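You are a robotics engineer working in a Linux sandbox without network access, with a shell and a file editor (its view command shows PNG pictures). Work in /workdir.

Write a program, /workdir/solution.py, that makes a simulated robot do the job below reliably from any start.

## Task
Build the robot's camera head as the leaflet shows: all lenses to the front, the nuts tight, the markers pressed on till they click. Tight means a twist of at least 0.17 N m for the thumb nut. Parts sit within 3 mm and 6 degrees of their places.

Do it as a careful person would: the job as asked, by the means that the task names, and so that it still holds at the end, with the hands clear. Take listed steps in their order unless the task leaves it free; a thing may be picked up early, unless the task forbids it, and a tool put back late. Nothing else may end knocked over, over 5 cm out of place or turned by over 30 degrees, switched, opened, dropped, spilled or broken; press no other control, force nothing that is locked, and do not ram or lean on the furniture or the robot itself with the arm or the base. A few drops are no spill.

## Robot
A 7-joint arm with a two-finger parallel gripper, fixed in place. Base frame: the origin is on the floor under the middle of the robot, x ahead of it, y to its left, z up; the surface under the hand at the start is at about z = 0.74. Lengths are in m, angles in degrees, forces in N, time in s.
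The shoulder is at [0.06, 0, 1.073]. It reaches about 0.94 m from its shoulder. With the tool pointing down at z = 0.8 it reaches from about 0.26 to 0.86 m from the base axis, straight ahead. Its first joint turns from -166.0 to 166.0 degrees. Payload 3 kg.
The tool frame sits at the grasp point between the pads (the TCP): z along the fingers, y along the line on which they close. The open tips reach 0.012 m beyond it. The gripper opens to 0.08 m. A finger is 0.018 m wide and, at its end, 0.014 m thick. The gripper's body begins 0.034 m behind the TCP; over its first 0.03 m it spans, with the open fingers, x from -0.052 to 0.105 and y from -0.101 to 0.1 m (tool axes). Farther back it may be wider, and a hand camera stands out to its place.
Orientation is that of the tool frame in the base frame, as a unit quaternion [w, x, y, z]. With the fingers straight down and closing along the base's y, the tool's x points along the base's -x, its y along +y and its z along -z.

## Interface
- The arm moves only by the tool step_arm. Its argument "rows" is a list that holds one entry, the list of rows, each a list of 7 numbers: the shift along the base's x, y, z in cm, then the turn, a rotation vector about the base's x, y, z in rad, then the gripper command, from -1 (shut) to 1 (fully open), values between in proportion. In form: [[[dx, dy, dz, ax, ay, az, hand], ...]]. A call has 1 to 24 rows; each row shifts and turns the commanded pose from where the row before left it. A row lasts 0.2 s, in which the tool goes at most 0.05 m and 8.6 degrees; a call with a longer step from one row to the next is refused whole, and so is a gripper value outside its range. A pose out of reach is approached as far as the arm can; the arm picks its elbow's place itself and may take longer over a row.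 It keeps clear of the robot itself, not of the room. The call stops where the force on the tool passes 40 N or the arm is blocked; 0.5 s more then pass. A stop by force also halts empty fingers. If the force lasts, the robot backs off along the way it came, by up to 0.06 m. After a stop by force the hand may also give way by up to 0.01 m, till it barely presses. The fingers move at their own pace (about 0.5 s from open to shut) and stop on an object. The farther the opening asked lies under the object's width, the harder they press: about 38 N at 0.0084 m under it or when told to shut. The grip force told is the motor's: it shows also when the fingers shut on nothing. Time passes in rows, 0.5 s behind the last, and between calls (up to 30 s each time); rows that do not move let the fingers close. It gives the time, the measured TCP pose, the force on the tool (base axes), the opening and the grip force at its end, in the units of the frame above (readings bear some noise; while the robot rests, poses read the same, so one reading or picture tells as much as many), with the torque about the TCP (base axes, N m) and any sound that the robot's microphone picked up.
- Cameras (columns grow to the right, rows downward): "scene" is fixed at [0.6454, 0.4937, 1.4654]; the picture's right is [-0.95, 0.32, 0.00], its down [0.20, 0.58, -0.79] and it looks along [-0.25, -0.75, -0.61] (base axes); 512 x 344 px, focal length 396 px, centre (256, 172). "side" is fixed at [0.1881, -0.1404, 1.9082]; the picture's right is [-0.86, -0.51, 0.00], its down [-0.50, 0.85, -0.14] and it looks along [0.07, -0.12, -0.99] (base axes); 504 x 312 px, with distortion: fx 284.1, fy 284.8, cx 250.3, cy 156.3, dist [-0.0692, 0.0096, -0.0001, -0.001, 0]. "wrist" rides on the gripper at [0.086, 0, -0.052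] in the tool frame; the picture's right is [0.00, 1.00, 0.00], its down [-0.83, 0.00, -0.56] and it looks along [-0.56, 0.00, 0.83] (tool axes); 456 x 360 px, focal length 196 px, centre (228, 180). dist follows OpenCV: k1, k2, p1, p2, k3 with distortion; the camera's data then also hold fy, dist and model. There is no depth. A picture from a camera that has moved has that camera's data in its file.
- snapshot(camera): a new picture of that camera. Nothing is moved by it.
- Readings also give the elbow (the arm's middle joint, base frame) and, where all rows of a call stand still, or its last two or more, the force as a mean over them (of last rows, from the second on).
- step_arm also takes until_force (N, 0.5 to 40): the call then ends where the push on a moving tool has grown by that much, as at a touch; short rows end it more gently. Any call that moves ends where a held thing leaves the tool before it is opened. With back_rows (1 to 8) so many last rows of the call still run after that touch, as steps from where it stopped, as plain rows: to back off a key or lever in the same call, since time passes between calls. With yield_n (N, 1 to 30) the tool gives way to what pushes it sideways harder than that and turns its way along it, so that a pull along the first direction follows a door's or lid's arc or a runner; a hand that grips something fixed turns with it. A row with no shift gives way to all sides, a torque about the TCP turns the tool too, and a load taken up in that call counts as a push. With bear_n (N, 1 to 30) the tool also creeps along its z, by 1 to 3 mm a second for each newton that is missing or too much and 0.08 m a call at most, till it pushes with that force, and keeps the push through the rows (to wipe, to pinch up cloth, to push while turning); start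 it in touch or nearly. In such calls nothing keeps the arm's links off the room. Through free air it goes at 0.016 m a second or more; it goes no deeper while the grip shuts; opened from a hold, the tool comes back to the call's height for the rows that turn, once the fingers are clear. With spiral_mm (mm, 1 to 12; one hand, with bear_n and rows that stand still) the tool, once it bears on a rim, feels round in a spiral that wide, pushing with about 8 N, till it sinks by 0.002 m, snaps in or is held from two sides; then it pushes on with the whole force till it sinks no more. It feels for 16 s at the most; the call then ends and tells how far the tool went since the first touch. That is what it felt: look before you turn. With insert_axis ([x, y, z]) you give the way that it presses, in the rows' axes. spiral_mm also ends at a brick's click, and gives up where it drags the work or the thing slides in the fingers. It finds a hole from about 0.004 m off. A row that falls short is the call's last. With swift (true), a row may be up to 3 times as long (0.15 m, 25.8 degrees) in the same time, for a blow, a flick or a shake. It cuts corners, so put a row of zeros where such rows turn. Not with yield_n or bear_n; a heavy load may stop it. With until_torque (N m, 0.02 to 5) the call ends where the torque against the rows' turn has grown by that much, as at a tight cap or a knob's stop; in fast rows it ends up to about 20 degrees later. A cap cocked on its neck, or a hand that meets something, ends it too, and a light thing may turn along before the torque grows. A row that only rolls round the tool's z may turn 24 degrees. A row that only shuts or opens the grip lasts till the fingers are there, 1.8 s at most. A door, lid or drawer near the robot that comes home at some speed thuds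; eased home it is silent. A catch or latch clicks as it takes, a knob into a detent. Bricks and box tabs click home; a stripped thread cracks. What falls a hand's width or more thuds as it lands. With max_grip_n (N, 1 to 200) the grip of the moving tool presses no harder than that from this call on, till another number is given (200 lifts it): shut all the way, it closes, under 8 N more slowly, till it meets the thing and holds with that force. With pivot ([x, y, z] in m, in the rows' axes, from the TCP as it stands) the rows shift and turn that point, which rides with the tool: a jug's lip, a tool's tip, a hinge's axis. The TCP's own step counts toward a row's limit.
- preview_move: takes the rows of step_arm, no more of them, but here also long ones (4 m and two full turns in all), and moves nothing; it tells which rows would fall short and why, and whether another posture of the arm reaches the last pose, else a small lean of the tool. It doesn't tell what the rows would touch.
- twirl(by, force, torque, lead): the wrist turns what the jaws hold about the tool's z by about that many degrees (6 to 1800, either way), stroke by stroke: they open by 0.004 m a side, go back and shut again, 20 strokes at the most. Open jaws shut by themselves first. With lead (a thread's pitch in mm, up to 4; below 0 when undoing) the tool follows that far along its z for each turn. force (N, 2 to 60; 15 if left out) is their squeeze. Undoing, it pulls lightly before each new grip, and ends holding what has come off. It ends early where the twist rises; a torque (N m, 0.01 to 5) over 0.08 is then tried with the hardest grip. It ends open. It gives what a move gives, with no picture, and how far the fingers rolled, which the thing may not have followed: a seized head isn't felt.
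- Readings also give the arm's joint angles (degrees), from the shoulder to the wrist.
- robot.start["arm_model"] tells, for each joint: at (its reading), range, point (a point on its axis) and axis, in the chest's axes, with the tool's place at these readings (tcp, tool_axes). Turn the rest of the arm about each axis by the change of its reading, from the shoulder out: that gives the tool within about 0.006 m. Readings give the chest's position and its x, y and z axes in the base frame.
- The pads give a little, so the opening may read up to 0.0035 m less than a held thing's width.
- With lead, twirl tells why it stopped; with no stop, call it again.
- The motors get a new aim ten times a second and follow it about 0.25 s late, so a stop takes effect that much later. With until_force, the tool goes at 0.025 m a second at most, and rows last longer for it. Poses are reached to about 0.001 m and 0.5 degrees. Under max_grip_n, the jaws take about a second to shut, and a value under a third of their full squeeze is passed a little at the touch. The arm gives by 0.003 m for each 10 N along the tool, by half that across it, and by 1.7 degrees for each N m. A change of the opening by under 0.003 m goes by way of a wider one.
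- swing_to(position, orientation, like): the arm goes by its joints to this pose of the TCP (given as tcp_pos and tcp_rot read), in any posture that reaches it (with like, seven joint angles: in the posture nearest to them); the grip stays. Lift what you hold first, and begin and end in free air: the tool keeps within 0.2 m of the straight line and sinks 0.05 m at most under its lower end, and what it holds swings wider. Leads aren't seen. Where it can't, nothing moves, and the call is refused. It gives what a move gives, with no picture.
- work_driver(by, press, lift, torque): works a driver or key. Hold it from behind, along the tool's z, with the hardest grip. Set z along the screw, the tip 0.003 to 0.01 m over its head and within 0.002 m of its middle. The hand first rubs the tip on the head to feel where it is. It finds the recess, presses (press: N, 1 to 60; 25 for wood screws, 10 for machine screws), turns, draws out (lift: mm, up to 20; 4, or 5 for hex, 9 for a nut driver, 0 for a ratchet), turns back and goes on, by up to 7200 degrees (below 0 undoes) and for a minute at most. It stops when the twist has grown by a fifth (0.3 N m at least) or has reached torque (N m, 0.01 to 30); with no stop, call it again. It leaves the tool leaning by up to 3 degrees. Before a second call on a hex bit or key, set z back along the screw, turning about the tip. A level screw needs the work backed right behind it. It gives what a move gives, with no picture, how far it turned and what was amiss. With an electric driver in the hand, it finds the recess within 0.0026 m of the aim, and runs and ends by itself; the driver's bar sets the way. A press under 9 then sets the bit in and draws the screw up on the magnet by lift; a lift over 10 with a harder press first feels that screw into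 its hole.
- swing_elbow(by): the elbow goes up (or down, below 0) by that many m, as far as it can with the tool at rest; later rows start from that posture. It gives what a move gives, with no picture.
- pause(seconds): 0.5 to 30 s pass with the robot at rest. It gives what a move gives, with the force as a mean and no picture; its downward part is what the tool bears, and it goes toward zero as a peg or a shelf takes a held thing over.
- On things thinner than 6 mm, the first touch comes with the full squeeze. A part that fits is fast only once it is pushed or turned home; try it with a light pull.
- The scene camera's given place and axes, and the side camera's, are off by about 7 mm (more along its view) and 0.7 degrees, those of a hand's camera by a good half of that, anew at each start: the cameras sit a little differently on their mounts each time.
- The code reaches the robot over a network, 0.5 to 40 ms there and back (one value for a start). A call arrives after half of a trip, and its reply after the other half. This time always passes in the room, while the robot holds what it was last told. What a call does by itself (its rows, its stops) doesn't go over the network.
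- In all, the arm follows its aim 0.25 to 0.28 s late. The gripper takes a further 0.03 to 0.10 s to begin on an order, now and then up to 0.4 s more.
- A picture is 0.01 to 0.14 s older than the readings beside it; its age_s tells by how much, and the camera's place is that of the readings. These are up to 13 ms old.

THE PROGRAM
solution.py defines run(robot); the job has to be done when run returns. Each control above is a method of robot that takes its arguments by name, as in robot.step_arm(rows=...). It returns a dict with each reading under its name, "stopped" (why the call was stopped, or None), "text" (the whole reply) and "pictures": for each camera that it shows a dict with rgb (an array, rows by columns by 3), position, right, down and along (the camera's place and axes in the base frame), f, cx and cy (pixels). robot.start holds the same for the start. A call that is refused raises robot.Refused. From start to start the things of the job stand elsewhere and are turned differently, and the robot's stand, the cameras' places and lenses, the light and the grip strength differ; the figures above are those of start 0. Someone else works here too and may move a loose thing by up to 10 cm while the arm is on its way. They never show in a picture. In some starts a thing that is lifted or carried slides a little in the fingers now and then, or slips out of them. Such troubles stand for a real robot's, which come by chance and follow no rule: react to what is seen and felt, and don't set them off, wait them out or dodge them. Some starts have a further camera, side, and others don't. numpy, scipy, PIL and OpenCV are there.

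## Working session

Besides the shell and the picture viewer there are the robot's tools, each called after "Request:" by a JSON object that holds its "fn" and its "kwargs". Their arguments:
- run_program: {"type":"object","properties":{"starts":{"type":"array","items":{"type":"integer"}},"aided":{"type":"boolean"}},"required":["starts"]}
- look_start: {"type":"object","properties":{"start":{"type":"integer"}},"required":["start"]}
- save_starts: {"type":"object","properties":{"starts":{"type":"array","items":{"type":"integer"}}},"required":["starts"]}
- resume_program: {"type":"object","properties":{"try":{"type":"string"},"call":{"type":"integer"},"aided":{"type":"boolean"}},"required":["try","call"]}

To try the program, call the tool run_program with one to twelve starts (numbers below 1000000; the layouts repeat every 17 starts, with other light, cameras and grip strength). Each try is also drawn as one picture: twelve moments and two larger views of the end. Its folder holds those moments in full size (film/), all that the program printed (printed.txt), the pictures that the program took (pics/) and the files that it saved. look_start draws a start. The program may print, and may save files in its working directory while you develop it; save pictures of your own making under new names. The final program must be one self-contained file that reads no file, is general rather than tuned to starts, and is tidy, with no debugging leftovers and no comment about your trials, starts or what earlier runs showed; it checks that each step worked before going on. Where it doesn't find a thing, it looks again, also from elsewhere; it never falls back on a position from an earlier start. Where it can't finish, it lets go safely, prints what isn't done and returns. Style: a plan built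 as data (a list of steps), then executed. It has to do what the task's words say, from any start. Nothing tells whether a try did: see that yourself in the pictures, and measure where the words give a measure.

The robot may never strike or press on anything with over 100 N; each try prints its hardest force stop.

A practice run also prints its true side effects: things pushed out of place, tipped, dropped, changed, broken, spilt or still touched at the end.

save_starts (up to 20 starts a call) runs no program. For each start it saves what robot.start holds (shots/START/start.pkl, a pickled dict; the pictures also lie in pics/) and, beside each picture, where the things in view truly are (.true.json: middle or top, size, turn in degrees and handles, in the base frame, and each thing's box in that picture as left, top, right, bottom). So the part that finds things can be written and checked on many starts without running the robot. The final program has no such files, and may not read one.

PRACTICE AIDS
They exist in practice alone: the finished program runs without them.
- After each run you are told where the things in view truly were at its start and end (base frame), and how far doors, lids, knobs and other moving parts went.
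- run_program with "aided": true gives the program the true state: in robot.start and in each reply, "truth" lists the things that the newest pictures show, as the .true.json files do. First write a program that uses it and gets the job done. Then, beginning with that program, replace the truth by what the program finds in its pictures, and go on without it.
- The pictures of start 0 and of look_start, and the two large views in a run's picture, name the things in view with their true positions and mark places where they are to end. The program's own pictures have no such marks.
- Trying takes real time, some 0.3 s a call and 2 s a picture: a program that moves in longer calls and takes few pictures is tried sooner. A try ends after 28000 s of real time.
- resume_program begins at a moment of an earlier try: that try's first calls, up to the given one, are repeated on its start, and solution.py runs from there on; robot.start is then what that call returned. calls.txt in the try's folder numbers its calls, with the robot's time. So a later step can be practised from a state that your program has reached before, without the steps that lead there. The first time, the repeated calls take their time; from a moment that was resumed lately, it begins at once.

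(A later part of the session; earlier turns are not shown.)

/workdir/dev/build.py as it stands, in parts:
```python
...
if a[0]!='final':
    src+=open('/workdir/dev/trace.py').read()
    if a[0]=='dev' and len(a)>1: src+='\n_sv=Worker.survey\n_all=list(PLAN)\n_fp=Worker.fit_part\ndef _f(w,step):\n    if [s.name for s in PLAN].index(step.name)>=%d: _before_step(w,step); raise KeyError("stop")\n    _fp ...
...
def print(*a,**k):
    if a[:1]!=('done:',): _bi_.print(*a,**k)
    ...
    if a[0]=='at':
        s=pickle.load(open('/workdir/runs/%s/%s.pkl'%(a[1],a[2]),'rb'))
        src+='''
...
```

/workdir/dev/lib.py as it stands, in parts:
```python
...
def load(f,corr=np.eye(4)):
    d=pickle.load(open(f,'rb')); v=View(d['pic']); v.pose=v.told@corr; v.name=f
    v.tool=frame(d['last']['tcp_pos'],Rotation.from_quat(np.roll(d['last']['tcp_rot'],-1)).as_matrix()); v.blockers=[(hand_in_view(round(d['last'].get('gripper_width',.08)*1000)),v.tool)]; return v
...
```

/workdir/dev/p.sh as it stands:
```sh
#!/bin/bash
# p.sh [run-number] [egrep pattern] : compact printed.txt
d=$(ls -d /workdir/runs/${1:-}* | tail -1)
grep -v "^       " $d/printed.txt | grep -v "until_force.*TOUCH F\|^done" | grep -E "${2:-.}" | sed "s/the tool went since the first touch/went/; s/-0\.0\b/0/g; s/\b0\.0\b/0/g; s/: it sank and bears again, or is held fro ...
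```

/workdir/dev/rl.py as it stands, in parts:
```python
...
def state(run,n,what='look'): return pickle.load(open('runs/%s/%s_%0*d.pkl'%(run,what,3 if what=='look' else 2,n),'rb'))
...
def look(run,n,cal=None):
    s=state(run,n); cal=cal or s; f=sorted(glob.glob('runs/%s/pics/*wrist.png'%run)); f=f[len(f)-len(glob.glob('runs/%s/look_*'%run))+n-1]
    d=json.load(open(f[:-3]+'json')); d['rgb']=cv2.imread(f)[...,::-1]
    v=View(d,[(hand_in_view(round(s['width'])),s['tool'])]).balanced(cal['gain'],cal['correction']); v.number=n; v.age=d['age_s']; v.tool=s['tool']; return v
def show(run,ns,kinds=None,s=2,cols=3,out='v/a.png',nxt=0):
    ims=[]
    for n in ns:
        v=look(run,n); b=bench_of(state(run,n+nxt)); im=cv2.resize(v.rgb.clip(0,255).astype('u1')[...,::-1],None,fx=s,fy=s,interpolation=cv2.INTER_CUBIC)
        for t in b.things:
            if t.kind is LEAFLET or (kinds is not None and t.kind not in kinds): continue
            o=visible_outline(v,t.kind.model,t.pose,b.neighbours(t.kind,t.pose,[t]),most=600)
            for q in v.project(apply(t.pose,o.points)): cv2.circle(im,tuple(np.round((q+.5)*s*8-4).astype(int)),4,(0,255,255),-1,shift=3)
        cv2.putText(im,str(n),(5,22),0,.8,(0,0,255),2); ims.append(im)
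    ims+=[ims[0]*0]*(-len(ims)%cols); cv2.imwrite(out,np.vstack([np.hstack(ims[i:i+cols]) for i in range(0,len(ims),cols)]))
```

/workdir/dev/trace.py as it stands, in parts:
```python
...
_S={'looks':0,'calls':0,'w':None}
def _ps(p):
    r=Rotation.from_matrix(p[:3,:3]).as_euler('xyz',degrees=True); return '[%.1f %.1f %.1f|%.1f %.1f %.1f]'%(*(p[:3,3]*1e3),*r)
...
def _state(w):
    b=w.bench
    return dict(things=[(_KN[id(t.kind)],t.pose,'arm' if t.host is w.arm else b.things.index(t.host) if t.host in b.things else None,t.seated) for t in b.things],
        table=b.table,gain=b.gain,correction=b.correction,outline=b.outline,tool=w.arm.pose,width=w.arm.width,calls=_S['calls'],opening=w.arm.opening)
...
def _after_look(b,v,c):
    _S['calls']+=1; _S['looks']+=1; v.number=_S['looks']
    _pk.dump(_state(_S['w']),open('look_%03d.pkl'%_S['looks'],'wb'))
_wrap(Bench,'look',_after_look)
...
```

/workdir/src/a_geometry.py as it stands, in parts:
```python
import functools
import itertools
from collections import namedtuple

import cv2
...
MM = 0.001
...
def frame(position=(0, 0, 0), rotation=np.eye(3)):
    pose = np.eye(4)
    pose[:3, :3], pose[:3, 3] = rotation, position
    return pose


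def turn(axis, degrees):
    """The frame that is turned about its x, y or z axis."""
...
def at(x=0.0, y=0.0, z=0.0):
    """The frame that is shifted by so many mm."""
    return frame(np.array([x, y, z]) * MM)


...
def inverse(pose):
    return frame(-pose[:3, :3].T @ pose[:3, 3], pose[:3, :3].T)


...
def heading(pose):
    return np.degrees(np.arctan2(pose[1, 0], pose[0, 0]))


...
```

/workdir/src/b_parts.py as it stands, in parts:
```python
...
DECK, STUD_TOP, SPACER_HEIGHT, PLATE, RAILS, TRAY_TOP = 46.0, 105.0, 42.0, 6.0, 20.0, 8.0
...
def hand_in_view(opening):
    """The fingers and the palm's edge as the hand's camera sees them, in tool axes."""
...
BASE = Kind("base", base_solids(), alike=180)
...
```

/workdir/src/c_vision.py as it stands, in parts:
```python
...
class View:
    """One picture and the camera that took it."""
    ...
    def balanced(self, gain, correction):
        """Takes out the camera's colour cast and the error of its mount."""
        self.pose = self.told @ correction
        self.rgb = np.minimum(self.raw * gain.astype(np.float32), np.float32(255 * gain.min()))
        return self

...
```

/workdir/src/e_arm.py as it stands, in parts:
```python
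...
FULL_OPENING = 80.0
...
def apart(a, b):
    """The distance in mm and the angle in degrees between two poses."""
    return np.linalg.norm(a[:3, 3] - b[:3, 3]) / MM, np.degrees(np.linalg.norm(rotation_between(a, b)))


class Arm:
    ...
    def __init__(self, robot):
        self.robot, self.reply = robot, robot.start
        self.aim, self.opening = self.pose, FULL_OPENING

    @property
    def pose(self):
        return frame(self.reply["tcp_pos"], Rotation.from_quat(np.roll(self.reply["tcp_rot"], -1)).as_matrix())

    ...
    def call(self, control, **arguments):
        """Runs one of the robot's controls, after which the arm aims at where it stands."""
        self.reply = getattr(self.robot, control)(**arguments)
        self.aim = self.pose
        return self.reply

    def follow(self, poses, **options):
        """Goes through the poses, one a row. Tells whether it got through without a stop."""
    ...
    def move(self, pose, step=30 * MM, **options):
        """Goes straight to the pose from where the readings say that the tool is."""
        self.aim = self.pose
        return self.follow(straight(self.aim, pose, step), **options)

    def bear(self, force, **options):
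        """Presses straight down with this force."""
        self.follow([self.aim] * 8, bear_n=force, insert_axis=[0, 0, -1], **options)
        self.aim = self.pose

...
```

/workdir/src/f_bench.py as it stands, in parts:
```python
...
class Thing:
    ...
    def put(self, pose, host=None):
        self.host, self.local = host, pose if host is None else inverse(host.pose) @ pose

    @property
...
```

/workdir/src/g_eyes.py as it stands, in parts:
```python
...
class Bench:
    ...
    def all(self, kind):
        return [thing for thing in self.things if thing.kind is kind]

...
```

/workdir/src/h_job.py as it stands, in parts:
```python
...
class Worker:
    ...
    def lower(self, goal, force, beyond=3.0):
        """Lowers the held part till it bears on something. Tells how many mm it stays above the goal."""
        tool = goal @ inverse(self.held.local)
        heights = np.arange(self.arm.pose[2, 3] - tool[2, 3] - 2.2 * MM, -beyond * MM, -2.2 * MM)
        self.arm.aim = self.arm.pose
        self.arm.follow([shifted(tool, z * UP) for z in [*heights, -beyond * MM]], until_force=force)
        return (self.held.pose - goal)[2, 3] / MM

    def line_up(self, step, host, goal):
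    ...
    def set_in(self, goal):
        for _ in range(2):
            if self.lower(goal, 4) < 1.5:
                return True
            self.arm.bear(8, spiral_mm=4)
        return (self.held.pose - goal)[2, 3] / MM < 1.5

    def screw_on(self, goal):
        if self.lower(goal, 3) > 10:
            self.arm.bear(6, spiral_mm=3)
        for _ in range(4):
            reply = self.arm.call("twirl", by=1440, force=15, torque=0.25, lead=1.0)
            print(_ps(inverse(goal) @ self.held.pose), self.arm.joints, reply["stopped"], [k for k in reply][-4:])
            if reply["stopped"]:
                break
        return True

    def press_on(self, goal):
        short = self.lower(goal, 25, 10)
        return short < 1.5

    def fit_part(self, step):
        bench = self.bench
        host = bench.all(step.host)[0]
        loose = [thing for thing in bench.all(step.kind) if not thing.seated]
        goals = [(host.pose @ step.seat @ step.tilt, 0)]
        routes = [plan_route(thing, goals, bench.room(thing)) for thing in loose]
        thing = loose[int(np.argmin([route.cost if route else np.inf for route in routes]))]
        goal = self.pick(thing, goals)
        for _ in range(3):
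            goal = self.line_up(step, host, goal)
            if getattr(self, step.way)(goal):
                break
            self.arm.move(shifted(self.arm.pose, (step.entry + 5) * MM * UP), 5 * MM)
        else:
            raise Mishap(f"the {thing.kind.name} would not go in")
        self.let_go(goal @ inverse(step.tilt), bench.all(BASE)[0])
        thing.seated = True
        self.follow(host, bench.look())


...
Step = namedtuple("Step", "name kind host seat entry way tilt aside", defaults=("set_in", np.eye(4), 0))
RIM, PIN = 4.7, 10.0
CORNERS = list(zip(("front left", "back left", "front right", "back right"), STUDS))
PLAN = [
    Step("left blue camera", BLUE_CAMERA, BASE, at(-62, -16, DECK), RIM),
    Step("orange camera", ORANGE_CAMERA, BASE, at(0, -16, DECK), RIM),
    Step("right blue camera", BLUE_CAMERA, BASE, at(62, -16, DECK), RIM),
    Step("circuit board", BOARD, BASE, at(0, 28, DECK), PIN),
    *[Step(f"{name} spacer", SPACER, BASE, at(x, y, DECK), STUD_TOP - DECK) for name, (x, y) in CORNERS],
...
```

```bash
cd /workdir && dev/p.sh 018 . 210 | grep -v "match thumb" | head -48; cat > /tmp/a.py <<'E'
exec(open('dev/rl.py').read())
show('018_start1',[15,16,18,19,20,21],s=1.5)
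E
python /tmp/a.py
```

```text
 236 530.7 STEP 10 back left thumb nut
 244 541.4 picked thumb nut cost 4 lean 0 w 23.1 local [-1.3 -0.2 17.7|180.0 -0.1 -148.8] hold [0.6 0.3 -0.4|0 0.1 0]
 247 547.3 match top plate [3] q 0.80 e 170 d [1.2 0.2 0|0 0 0.1] 
 249 550.0 lower short 11.20 F [0.6, -0.6, -0.2] off [-1.1 0.8 11.2|0 -0.1 -0.2]
 250 554.6 CALL step_arm {'bear_n': 6, 'spiral_mm': 3} | went: [-0.0009, 0.0017, -0.0053] stopped in row 8 SANK F [0.6, 0.1, 0.5] T [-0.04, -0.04, -0.05] z 858.2 w 23.1
 251 619.5 CALL twirl {'by': 1440, 'force': 15, 'torque': 0.25, 'lead': 1.0} | fingers rolled: 1210.0 strokes: 7 F [0.1, -0.8, -0.4] T [0.01, -0.01, 0] z 854.7 w 37.3
[0 0.5 2.5|-0.5 -0.3 49.5] [ 17.6 25.3 -21.8 121.1 15.6 36.8 95.7] None ['fingers rolled', 'strokes', 'truth', 'pictures']
 252 694.2 CALL twirl {'by': 1440, 'force': 15, 'torque': 0.25, 'lead': 1.0} | fingers rolled: 997.0 strokes: 8 stopped: the twist at the wrist rose to the torque asked for F [0.6, -0.6, 0] T [-0.02, 0.03, 0] z
[-1.3 -1.1 -0.1|-0.2 0.5 -178.5] [ -2.5 23.8 -1.8 121.7 1. 35. -26.2] the twist at the wrist rose to the torque asked for ['fingers rolled', 'strokes', 'truth', 'pictures']
 255 696.7 match top plate [4] q 0.68 e 519 d [-1.3 -0.5 0|0 0 -0.1] 
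 255 696.7 STEP 11 front right thumb nut
 263 709.0 picked thumb nut cost 4 lean 0 w 23.0 local [-0.8 -0.2 17.8|180.0 0 -178.3] hold [1.1 0 -0.6|0 -0.2 0]
 266 714.3 match top plate [7] q 0.81 e 618 d [0.7 0.2 0|0 0 0.1] 
 268 717.1 lower short 11.58 F [0.8, -0.9, 0.4] off [-1.0 0.5 11.6|0.2 0.2 0.1]
 269 721.5 CALL step_arm {'bear_n': 6, 'spiral_mm': 3} | went: [-0.0016, 0.0017, -0.0051] stopped in row 8 SANK F [0.1, -0.4, 0.6] T [0.01, -0.02, 0.02] z 858.6 w 23.0
 270 785.8 CALL twirl {'by': 1440, 'force': 15, 'torque': 0.25, 'lead': 1.0} | fingers rolled: 1160.0 strokes: 7 F [-0.5, 0, -0.2] T [0, 0.01, 0.03] z 855.6 w 37.0
[-0.5 -0.4 3.6|0.9 -1.1 99.4] [ 0.6 -1.4 9.1 160.6 0.7 20. 99.2] None ['fingers rolled', 'strokes', 'truth', 'pictures']
 271 855.9 CALL twirl {'by': 1440, 'force': 15, 'torque': 0.25, 'lead': 1.0} | fingers rolled: 1080.0 strokes: 7 F [1.0, -0.7, -0.3] T [0.04, -0.01, -0.02] z 851.9 w 35.0
[0.1 -0.2 -0.1|0.5 -1.6 98.7] [ 3.3 -0.5 6.3 160.3 -0.5 19.9 101. ] None ['fingers rolled', 'strokes', 'truth', 'pictures']
 272 875.0 CALL twirl {'by': 1440, 'force': 15, 'torque': 0.25, 'lead': 1.0} | fingers rolled: 1.0 strokes: 2 stopped: the twist at the wrist rose to the torque asked for F [0, 0.4, 0] T [-0.01, -0.03, -0.05] z
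[0.6 -2.8 -0.3|-0.2 -1.5 -85.6] [ 5.3 -0.4 4.3 160.1 0.3 20.1 -75.3] the twist at the wrist rose to the torque asked for ['fingers rolled', 'strokes', 'truth', 'pictures']
 275 877.5 match top plate [8] q 0.80 e 293 d [-0.5 -0.4 0|0 0 0] 
 275 877.5 STEP 12 back right thumb nut
 283 890.0 picked thumb nut cost 4 lean 0 w 23.4 local [0 -0.3 19.0|-179.9 0.5 178.2] hold [0.2 0 -0.1|0 0.4 0]
 286 895.1 match top plate [11] q 0.76 e 593 d [0.5 -0.2 0|0 0 0] 
 288 898.0 lower short 11.45 F [-0.3, -0.2, 0.4] off [0 0.8 11.5|0.4 0 -0.4]
 289 902.1 CALL step_arm {'bear_n': 6, 'spiral_mm': 3} | went: [-0.0001, 0.0001, 0] stopped in row 8 SANK F [0.2, 0.7, 0.8] T [0.06, 0.02, 0.04] z 859.3 w 23.4
 290 966.3 CALL twirl {'by': 1440, 'force': 15, 'torque': 0.25, 'lead': 1.0} | fingers rolled: 1140.0 strokes: 7 F [0.1, -0.4, -0.1] T [0, -0.03, 0] z 856.5 w 37.3
[1.0 -1.0 3.9|0.9 -2.1 119.2] [-10.7 -4. 11.2 163.6 -0.6 19.8 104.9] None ['fingers rolled', 'strokes', 'truth', 'pictures']
 291 1035.9 CALL twirl {'by': 1440, 'force': 15, 'torque': 0.25, 'lead': 1.0} | fingers rolled: 1070.0 strokes: 7 F [-0.9, -0.3, 0.1] T [0.02, 0, 0.03] z 851.8 w 34.7
[1.5 -0.8 -0.8|0.3 -2.4 128.9] [ -6.3 -2.9 6.5 163.3 -2.4 19.5 96.6] None ['fingers rolled', 'strokes', 'truth', 'pictures']
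 292 1073.8 CALL twirl {'by': 1440, 'force': 15, 'torque': 0.25, 'lead': 1.0} | fingers rolled: 308.0 strokes: 4 stopped: the twist at the wrist rose to the torque asked for F [0.2, -1.2, 0.3] T [-0.01, 0.02, 0
[1.5 0.1 -0.8|-0.2 -1.9 179.3] [ -2.8 -2.9 2.8 163.4 -1.4 19.2 45.1] the twist at the wrist rose to the torque asked for ['fingers rolled', 'strokes', 'truth', 'pictures']
 295 1076.5 match top plate [12] q 0.73 e 143 d [0 1.0 0|0 0 0] 
 295 1076.5 STEP 13 left short marker
 296 1079.6 SWING True [406.1 207.0 877.7|-180.0 0 -105.0] [ 31. -2. -0. 156. -0. 26. -44.] [ 21. -2. 10. 156. 1. 26. -45.]
 298 1082.4 match short marker [13] q 0.78 e 86 d [0.3 -0.1 0|0 0 0.3] 
 302 1085.6 match short marker [14] q 0.58 e 76 d [0.2 0.2 0|0 0 5.3] 
 302 1085.6 match short marker [14] q 0.63 e 83 d [0.1 -0.4 -0.3|-0.7 1.0 0.1] 
 303 1087.0 picked short marker cost 0 lean 0 w 16.8 local [-0.4 -0.3 40.3|-179.8 0 159.3] hold [-0.1 0.4 0.3|0.7 -1.0 -0.1]
 306 1091.3 match short marker [15] q 0.41 e 27 d [-0.9 0.1 0.8|0 0.4 0] 
 306 1091.3 match top plate [15] q 0.74 e 176 d [0.2 -0.5 0|0 0 0] 
 308 1096.1 lower short 0.76 F [-0.8, -0.3, 0.4] off [-1.1 -0.2 0.8|0 -0.2 -0.3]
 311 1098.8 match top plate [16] q 0.72 e 122 d [0.2 0.2 0|0 0 0] 
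 311 1098.8 STEP 14 right short marker
 314 1105.2 match short marker [17] q 0.68 e 84 d [0.4 0.1 0|0 0 0.6] 
 318 1108.5 match short marker [18] q 0.57 e 82 d [0.3 -0.7 0|0 0 -1.2] 
 318 1108.5 match short marker [18] q 0.62 e 93 d [0.1 0.3 -0.1|1.0 0 0] 
```

View /workdir/v/a.png

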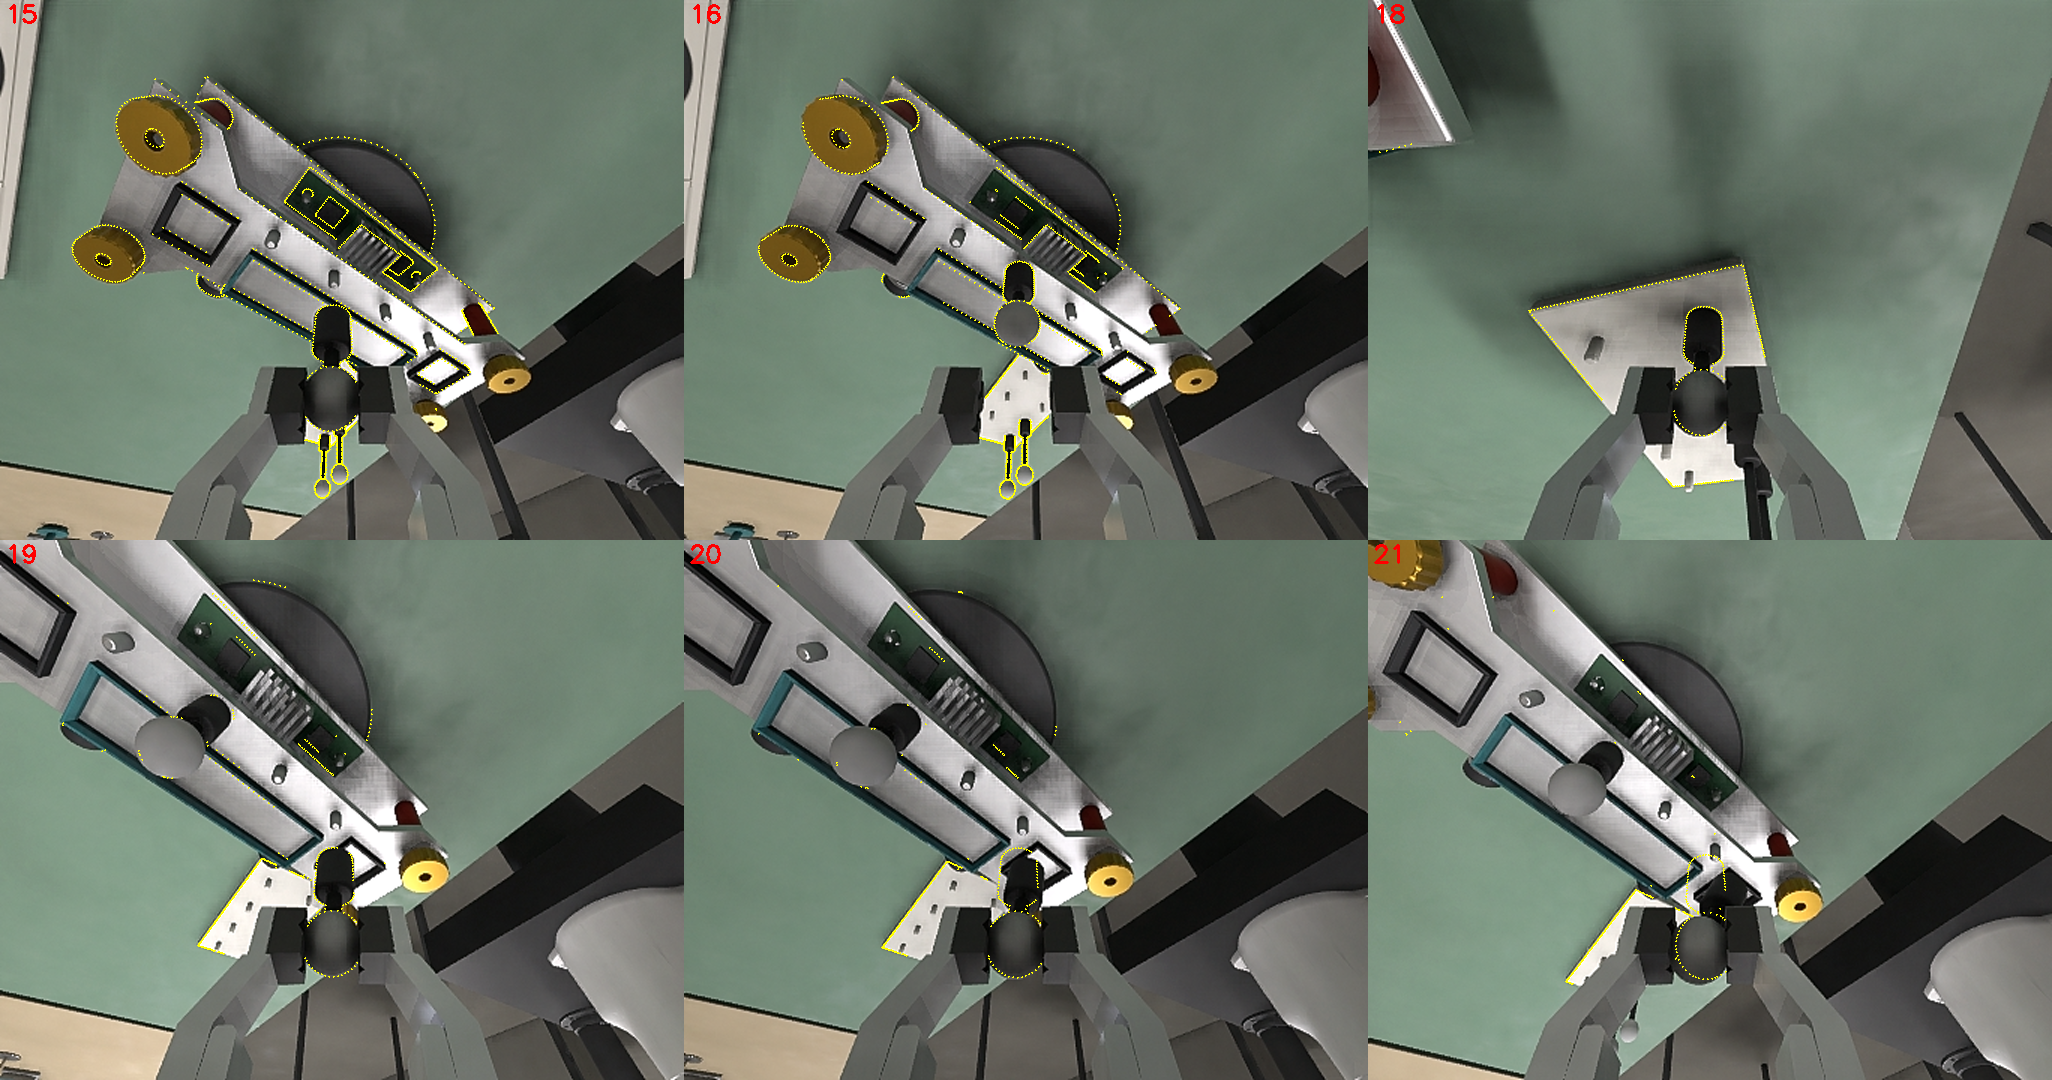

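```bash
cd /workdir && cat > /tmp/a.py <<'E'
exec(open('dev/rl.py').read())
for r,n in (('015_start1',40),('015_start1',57),('018_start1',3),('018_start1',11),('018_start1',19)):
    p=state(r,n)['things'][0][1]; print(r,n,np.linalg.svd(p[:3,:3])[1])
E
python /tmp/a.py
python - <<'E'
def sub(f,a,b):
    s=open(f).read(); assert s.count(a)==1,(f,a,s.count(a)); open(f,'w').write(s.replace(a,b))
sub('src/f_bench.py','''        self.host, self.local = host, pose if host is None else inverse(host.pose) @ pose
''','''        local = pose if host is None else inverse(host.pose) @ pose
        self.host, self.local = host, frame(local[:3, 3], Rotation.from_matrix(local[:3, :3]).as_matrix())
''')
sub('src/h_job.py','''        short = self.lower(goal, 25, 10)
        return short < 1.5
''','''        if self.lower(goal, 2) > 8:
            self.arm.bear(5, spiral_mm=3)
            print("after spiral", _ps(inverse(goal) @ self.held.pose))
        for force in (10, 14, 18, 22, 26, 30):
            self.arm.bear(force)
            print(force, _ps(inverse(goal) @ self.held.pose), self.arm.reply.get("heard"))
            if "snap" in self.arm.reply["text"]:
                return True
''')
E
cat > /tmp/fix.py <<'E'

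_r0=_restore
def _restore(w,s):
    _r0(w,s); base=w.bench.all(BASE)[0]
    for t in w.bench.things:
        if t.seated:
            seats=[(st.seat if st.host is BASE else at(z=DECK+SPACER_HEIGHT)@st.seat) for st in PLAN if st.kind is t.kind]
            t.local=min(seats,key=lambda p:apart(p,t.local)[0])
E
python dev/build.py resume 018_start1 13 /tmp/fix.py
```

```text
015_start1 40 [1. 1. 1.]
015_start1 57 [1.00000001 1.         0.99999999]
018_start1 3 [1.00000028 1.         0.99999962]
018_start1 11 [1.00007025 1.         0.99990624]
018_start1 19 [1.00575359 1.         0.99237119]
resume at call 295
1594 lines
```

Request:
{"fn": "resume_program", "kwargs": {"try": "018_start1", "call": 295, "aided": true}}

```text
start 1: the program ran to its end; ended at 1153 s after 44 calls; force stops 0; side effects: ch marker1 is still touched; picture: runs/019_start1/film.png
truly, at the start (base frame, m): head base middle [0.534, 0.01, 0.793], turned 168.0 degrees; blue camera middle [0.565, 0.148, 0.756], turned -64.0 degrees; blue camera middle [0.53, 0.245, 0.756], turned -69.0 degrees; orange camera middle [0.625, 0.322, 0.757], turned 42.0 degrees; circuit board middle [0.333, 0.206, 0.751], turned 119.0 degrees; spacer middle [0.348, 0.313, 0.761], turned 132.0 degrees; spacer middle [0.499, 0.357, 0.761], turned 164.0 degrees; spacer middle [0.509, 0.143, 0.761], turned 87.0 degrees; spacer middle [0.674, 0.162, 0.761], turned -146.0 degrees; top plate middle [0.613, -0.293, 0.768], turned -107.0 degrees; depth sensor middle [0.569, -0.497, 0.753], turned -24.0 degrees; yellow lamp middle [0.384, -0.352, 0.755], turned -176.0 degrees; yellow lamp middle [0.365, -0.432, 0.755], turned -112.0 degrees; thumb nut middle [0.427, -0.127, 0.747], turned 124.0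 degrees; thumb nut middle [0.417, -0.215, 0.747], turned -80.0 degrees; thumb nut middle [0.421, -0.292, 0.747], turned -75.0 degrees
truly, at the end (base frame, m): head base middle [0.534, 0.01, 0.793], turned 169.0 degrees; blue camera middle [0.478, 0.048, 0.802], turned 168.0 degrees; blue camera middle [0.599, 0.025, 0.802], turned 169.0 degrees; orange camera middle [0.538, 0.029, 0.803], turned 169.0 degrees; circuit board middle [0.528, -0.018, 0.797], turned 169.0 degrees; spacer middle [0.422, -0.001, 0.807], turned -108.0 degrees; spacer middle [0.646, 0.021, 0.807], turned -60.0 degrees; spacer middle [0.434, 0.062, 0.807], turned -167.0 degrees; spacer middle [0.633, -0.043, 0.807], turned -17.0 degrees; top plate middle [0.534, 0.009, 0.836], turned 169.0 degrees; depth sensor middle [0.569, -0.497, 0.753], turned -24.0 degrees; yellow lamp middle [0.384, -0.352, 0.755], turned -176.0 degrees; yellow lamp middle [0.365, -0.432, 0.755], turned -112.0 degrees; thumb nut middle [0.633, -0.043, 0.841], turned -85.0 degrees; thumb nut middle [0.646, 0.02, 0.841], turned 38.0 degrees; thumb nut middle [0.434, 0.062, 0.841], turned 64.0 degrees
.01] z 873.1 w 16.5
26 [-1.5 0.6 1.6|-0.7 -0.1 0.0] None
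 326 1129.9   CALL step_arm {'bear_n': 30, 'insert_axis': [0, 0, -1]} |  F [-10.1, -2.8, 29.0] T [-0.01, 0.06, 0.03] z 873.1 w 16.5
30 [-1.6 0.5 1.6|-0.9 -0.0 0.0] None
 329 1133.1   match short marker [5] q 0.43 e 26 d [1.8 -0.6 -1.8|0.3 0.3 0.0] 
 329 1133.1   match top plate [5] q 0.78 e 203 d [-0.1 -0.0 0.0|0.0 0.0 0.0] 
 331 1136.0   CALL step_arm {'until_force': 2} | stopped in row 4: TOUCH F [1.0, -0.7, -0.3] T [0.02, 0.02, 0.0] z 881.6 w 16.5
 331 1136.0   lower short 8.57 F [1.0, -0.7, -0.3] off [0.3 -0.0 8.6|-0.0 -0.3 -0.4]
 332 1138.8   CALL step_arm {'bear_n': 5, 'insert_axis': [0, 0, -1], 'spiral_mm': 3} | the tool went since the first touch: [-0.0006, -0.0007, -0.0007] heard: snap stopped in row 8: it sank and bears again, or is held from two sides F [-1.2, -0.7, 0.2] T [0.08, -0.12, -0.03] z 873.2 w 16.5
after spiral [0.3 0.1 0.2|-0.9 -0.4 0.0]
 333 1141.0   CALL step_arm {'bear_n': 10, 'insert_axis': [0, 0, -1]} |  F [-3.9, 0.6, 8.6] T [0.08, -0.02, -0.01] z 873.2 w 16.5
10 [0.1 -0.0 0.2|-1.0 -0.3 0.0] None
 334 1143.1   CALL step_arm {'bear_n': 14, 'insert_axis': [0, 0, -1]} |  F [-5.6, 0.1, 13.6] T [0.05, 0.04, 0.0] z 873.2 w 16.5
14 [0.1 -0.0 0.2|-1.0 -0.3 0.0] None
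 335 1145.3   CALL step_arm {'bear_n': 18, 'insert_axis': [0, 0, -1]} |  F [-7.1, -0.7, 18.1] T [0.01, 0.07, 0.01] z 873.2 w 16.5
18 [0.1 -0.1 0.2|-1.0 -0.3 0.0] None
 336 1147.4   CALL step_arm {'bear_n': 22, 'insert_axis': [0, 0, -1]} |  F [-8.4, -1.0, 20.9] T [-0.04, 0.07, 0.01] z 873.2 w 16.5
22 [0.1 -0.0 0.2|-0.8 -0.2 0.0] None
 337 1149.6   CALL step_arm {'bear_n': 26, 'insert_axis': [0, 0, -1]} |  F [-9.1, 0.0, 25.4] T [-0.03, 0.07, 0.04] z 873.1 w 16.5
26 [-0.1 -0.2 0.1|-1.0 -0.2 0.0] None
 338 1151.7   CALL step_arm {'bear_n': 30, 'insert_axis': [0, 0, -1]} |  F [-11.1, 0.4, 29.8] T [-0.02, 0.1, -0.02] z 873.1 w 16.5
30 [-0.1 -0.1 0.1|-0.9 -0.1 0.0] None
 339 1153.0 MISHAP the short marker would not go in
Traceback (most recent call last):
  File "solution.py", line 1568, in run
    try: _run(robot)
         ~~~~^^^^^^^
  File "solution.py", line 1504, in run
    worker.fit_part(step)
    ~~~~~~~~~~~~~~~^^^^^^
  File "solution.py", line 1581, in _f
    if k>=13: _fp(w,step)
              ~~~^^^^^^^^
  File "solution.py", line 1530, in g
    r=f(self,*a,**k)
  File "solution.py", line 1467, in fit_part
    raise Mishap(f"the {thing.kind.name} would not go in")
<run_path>.Mishap: the short marker would not go in
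```

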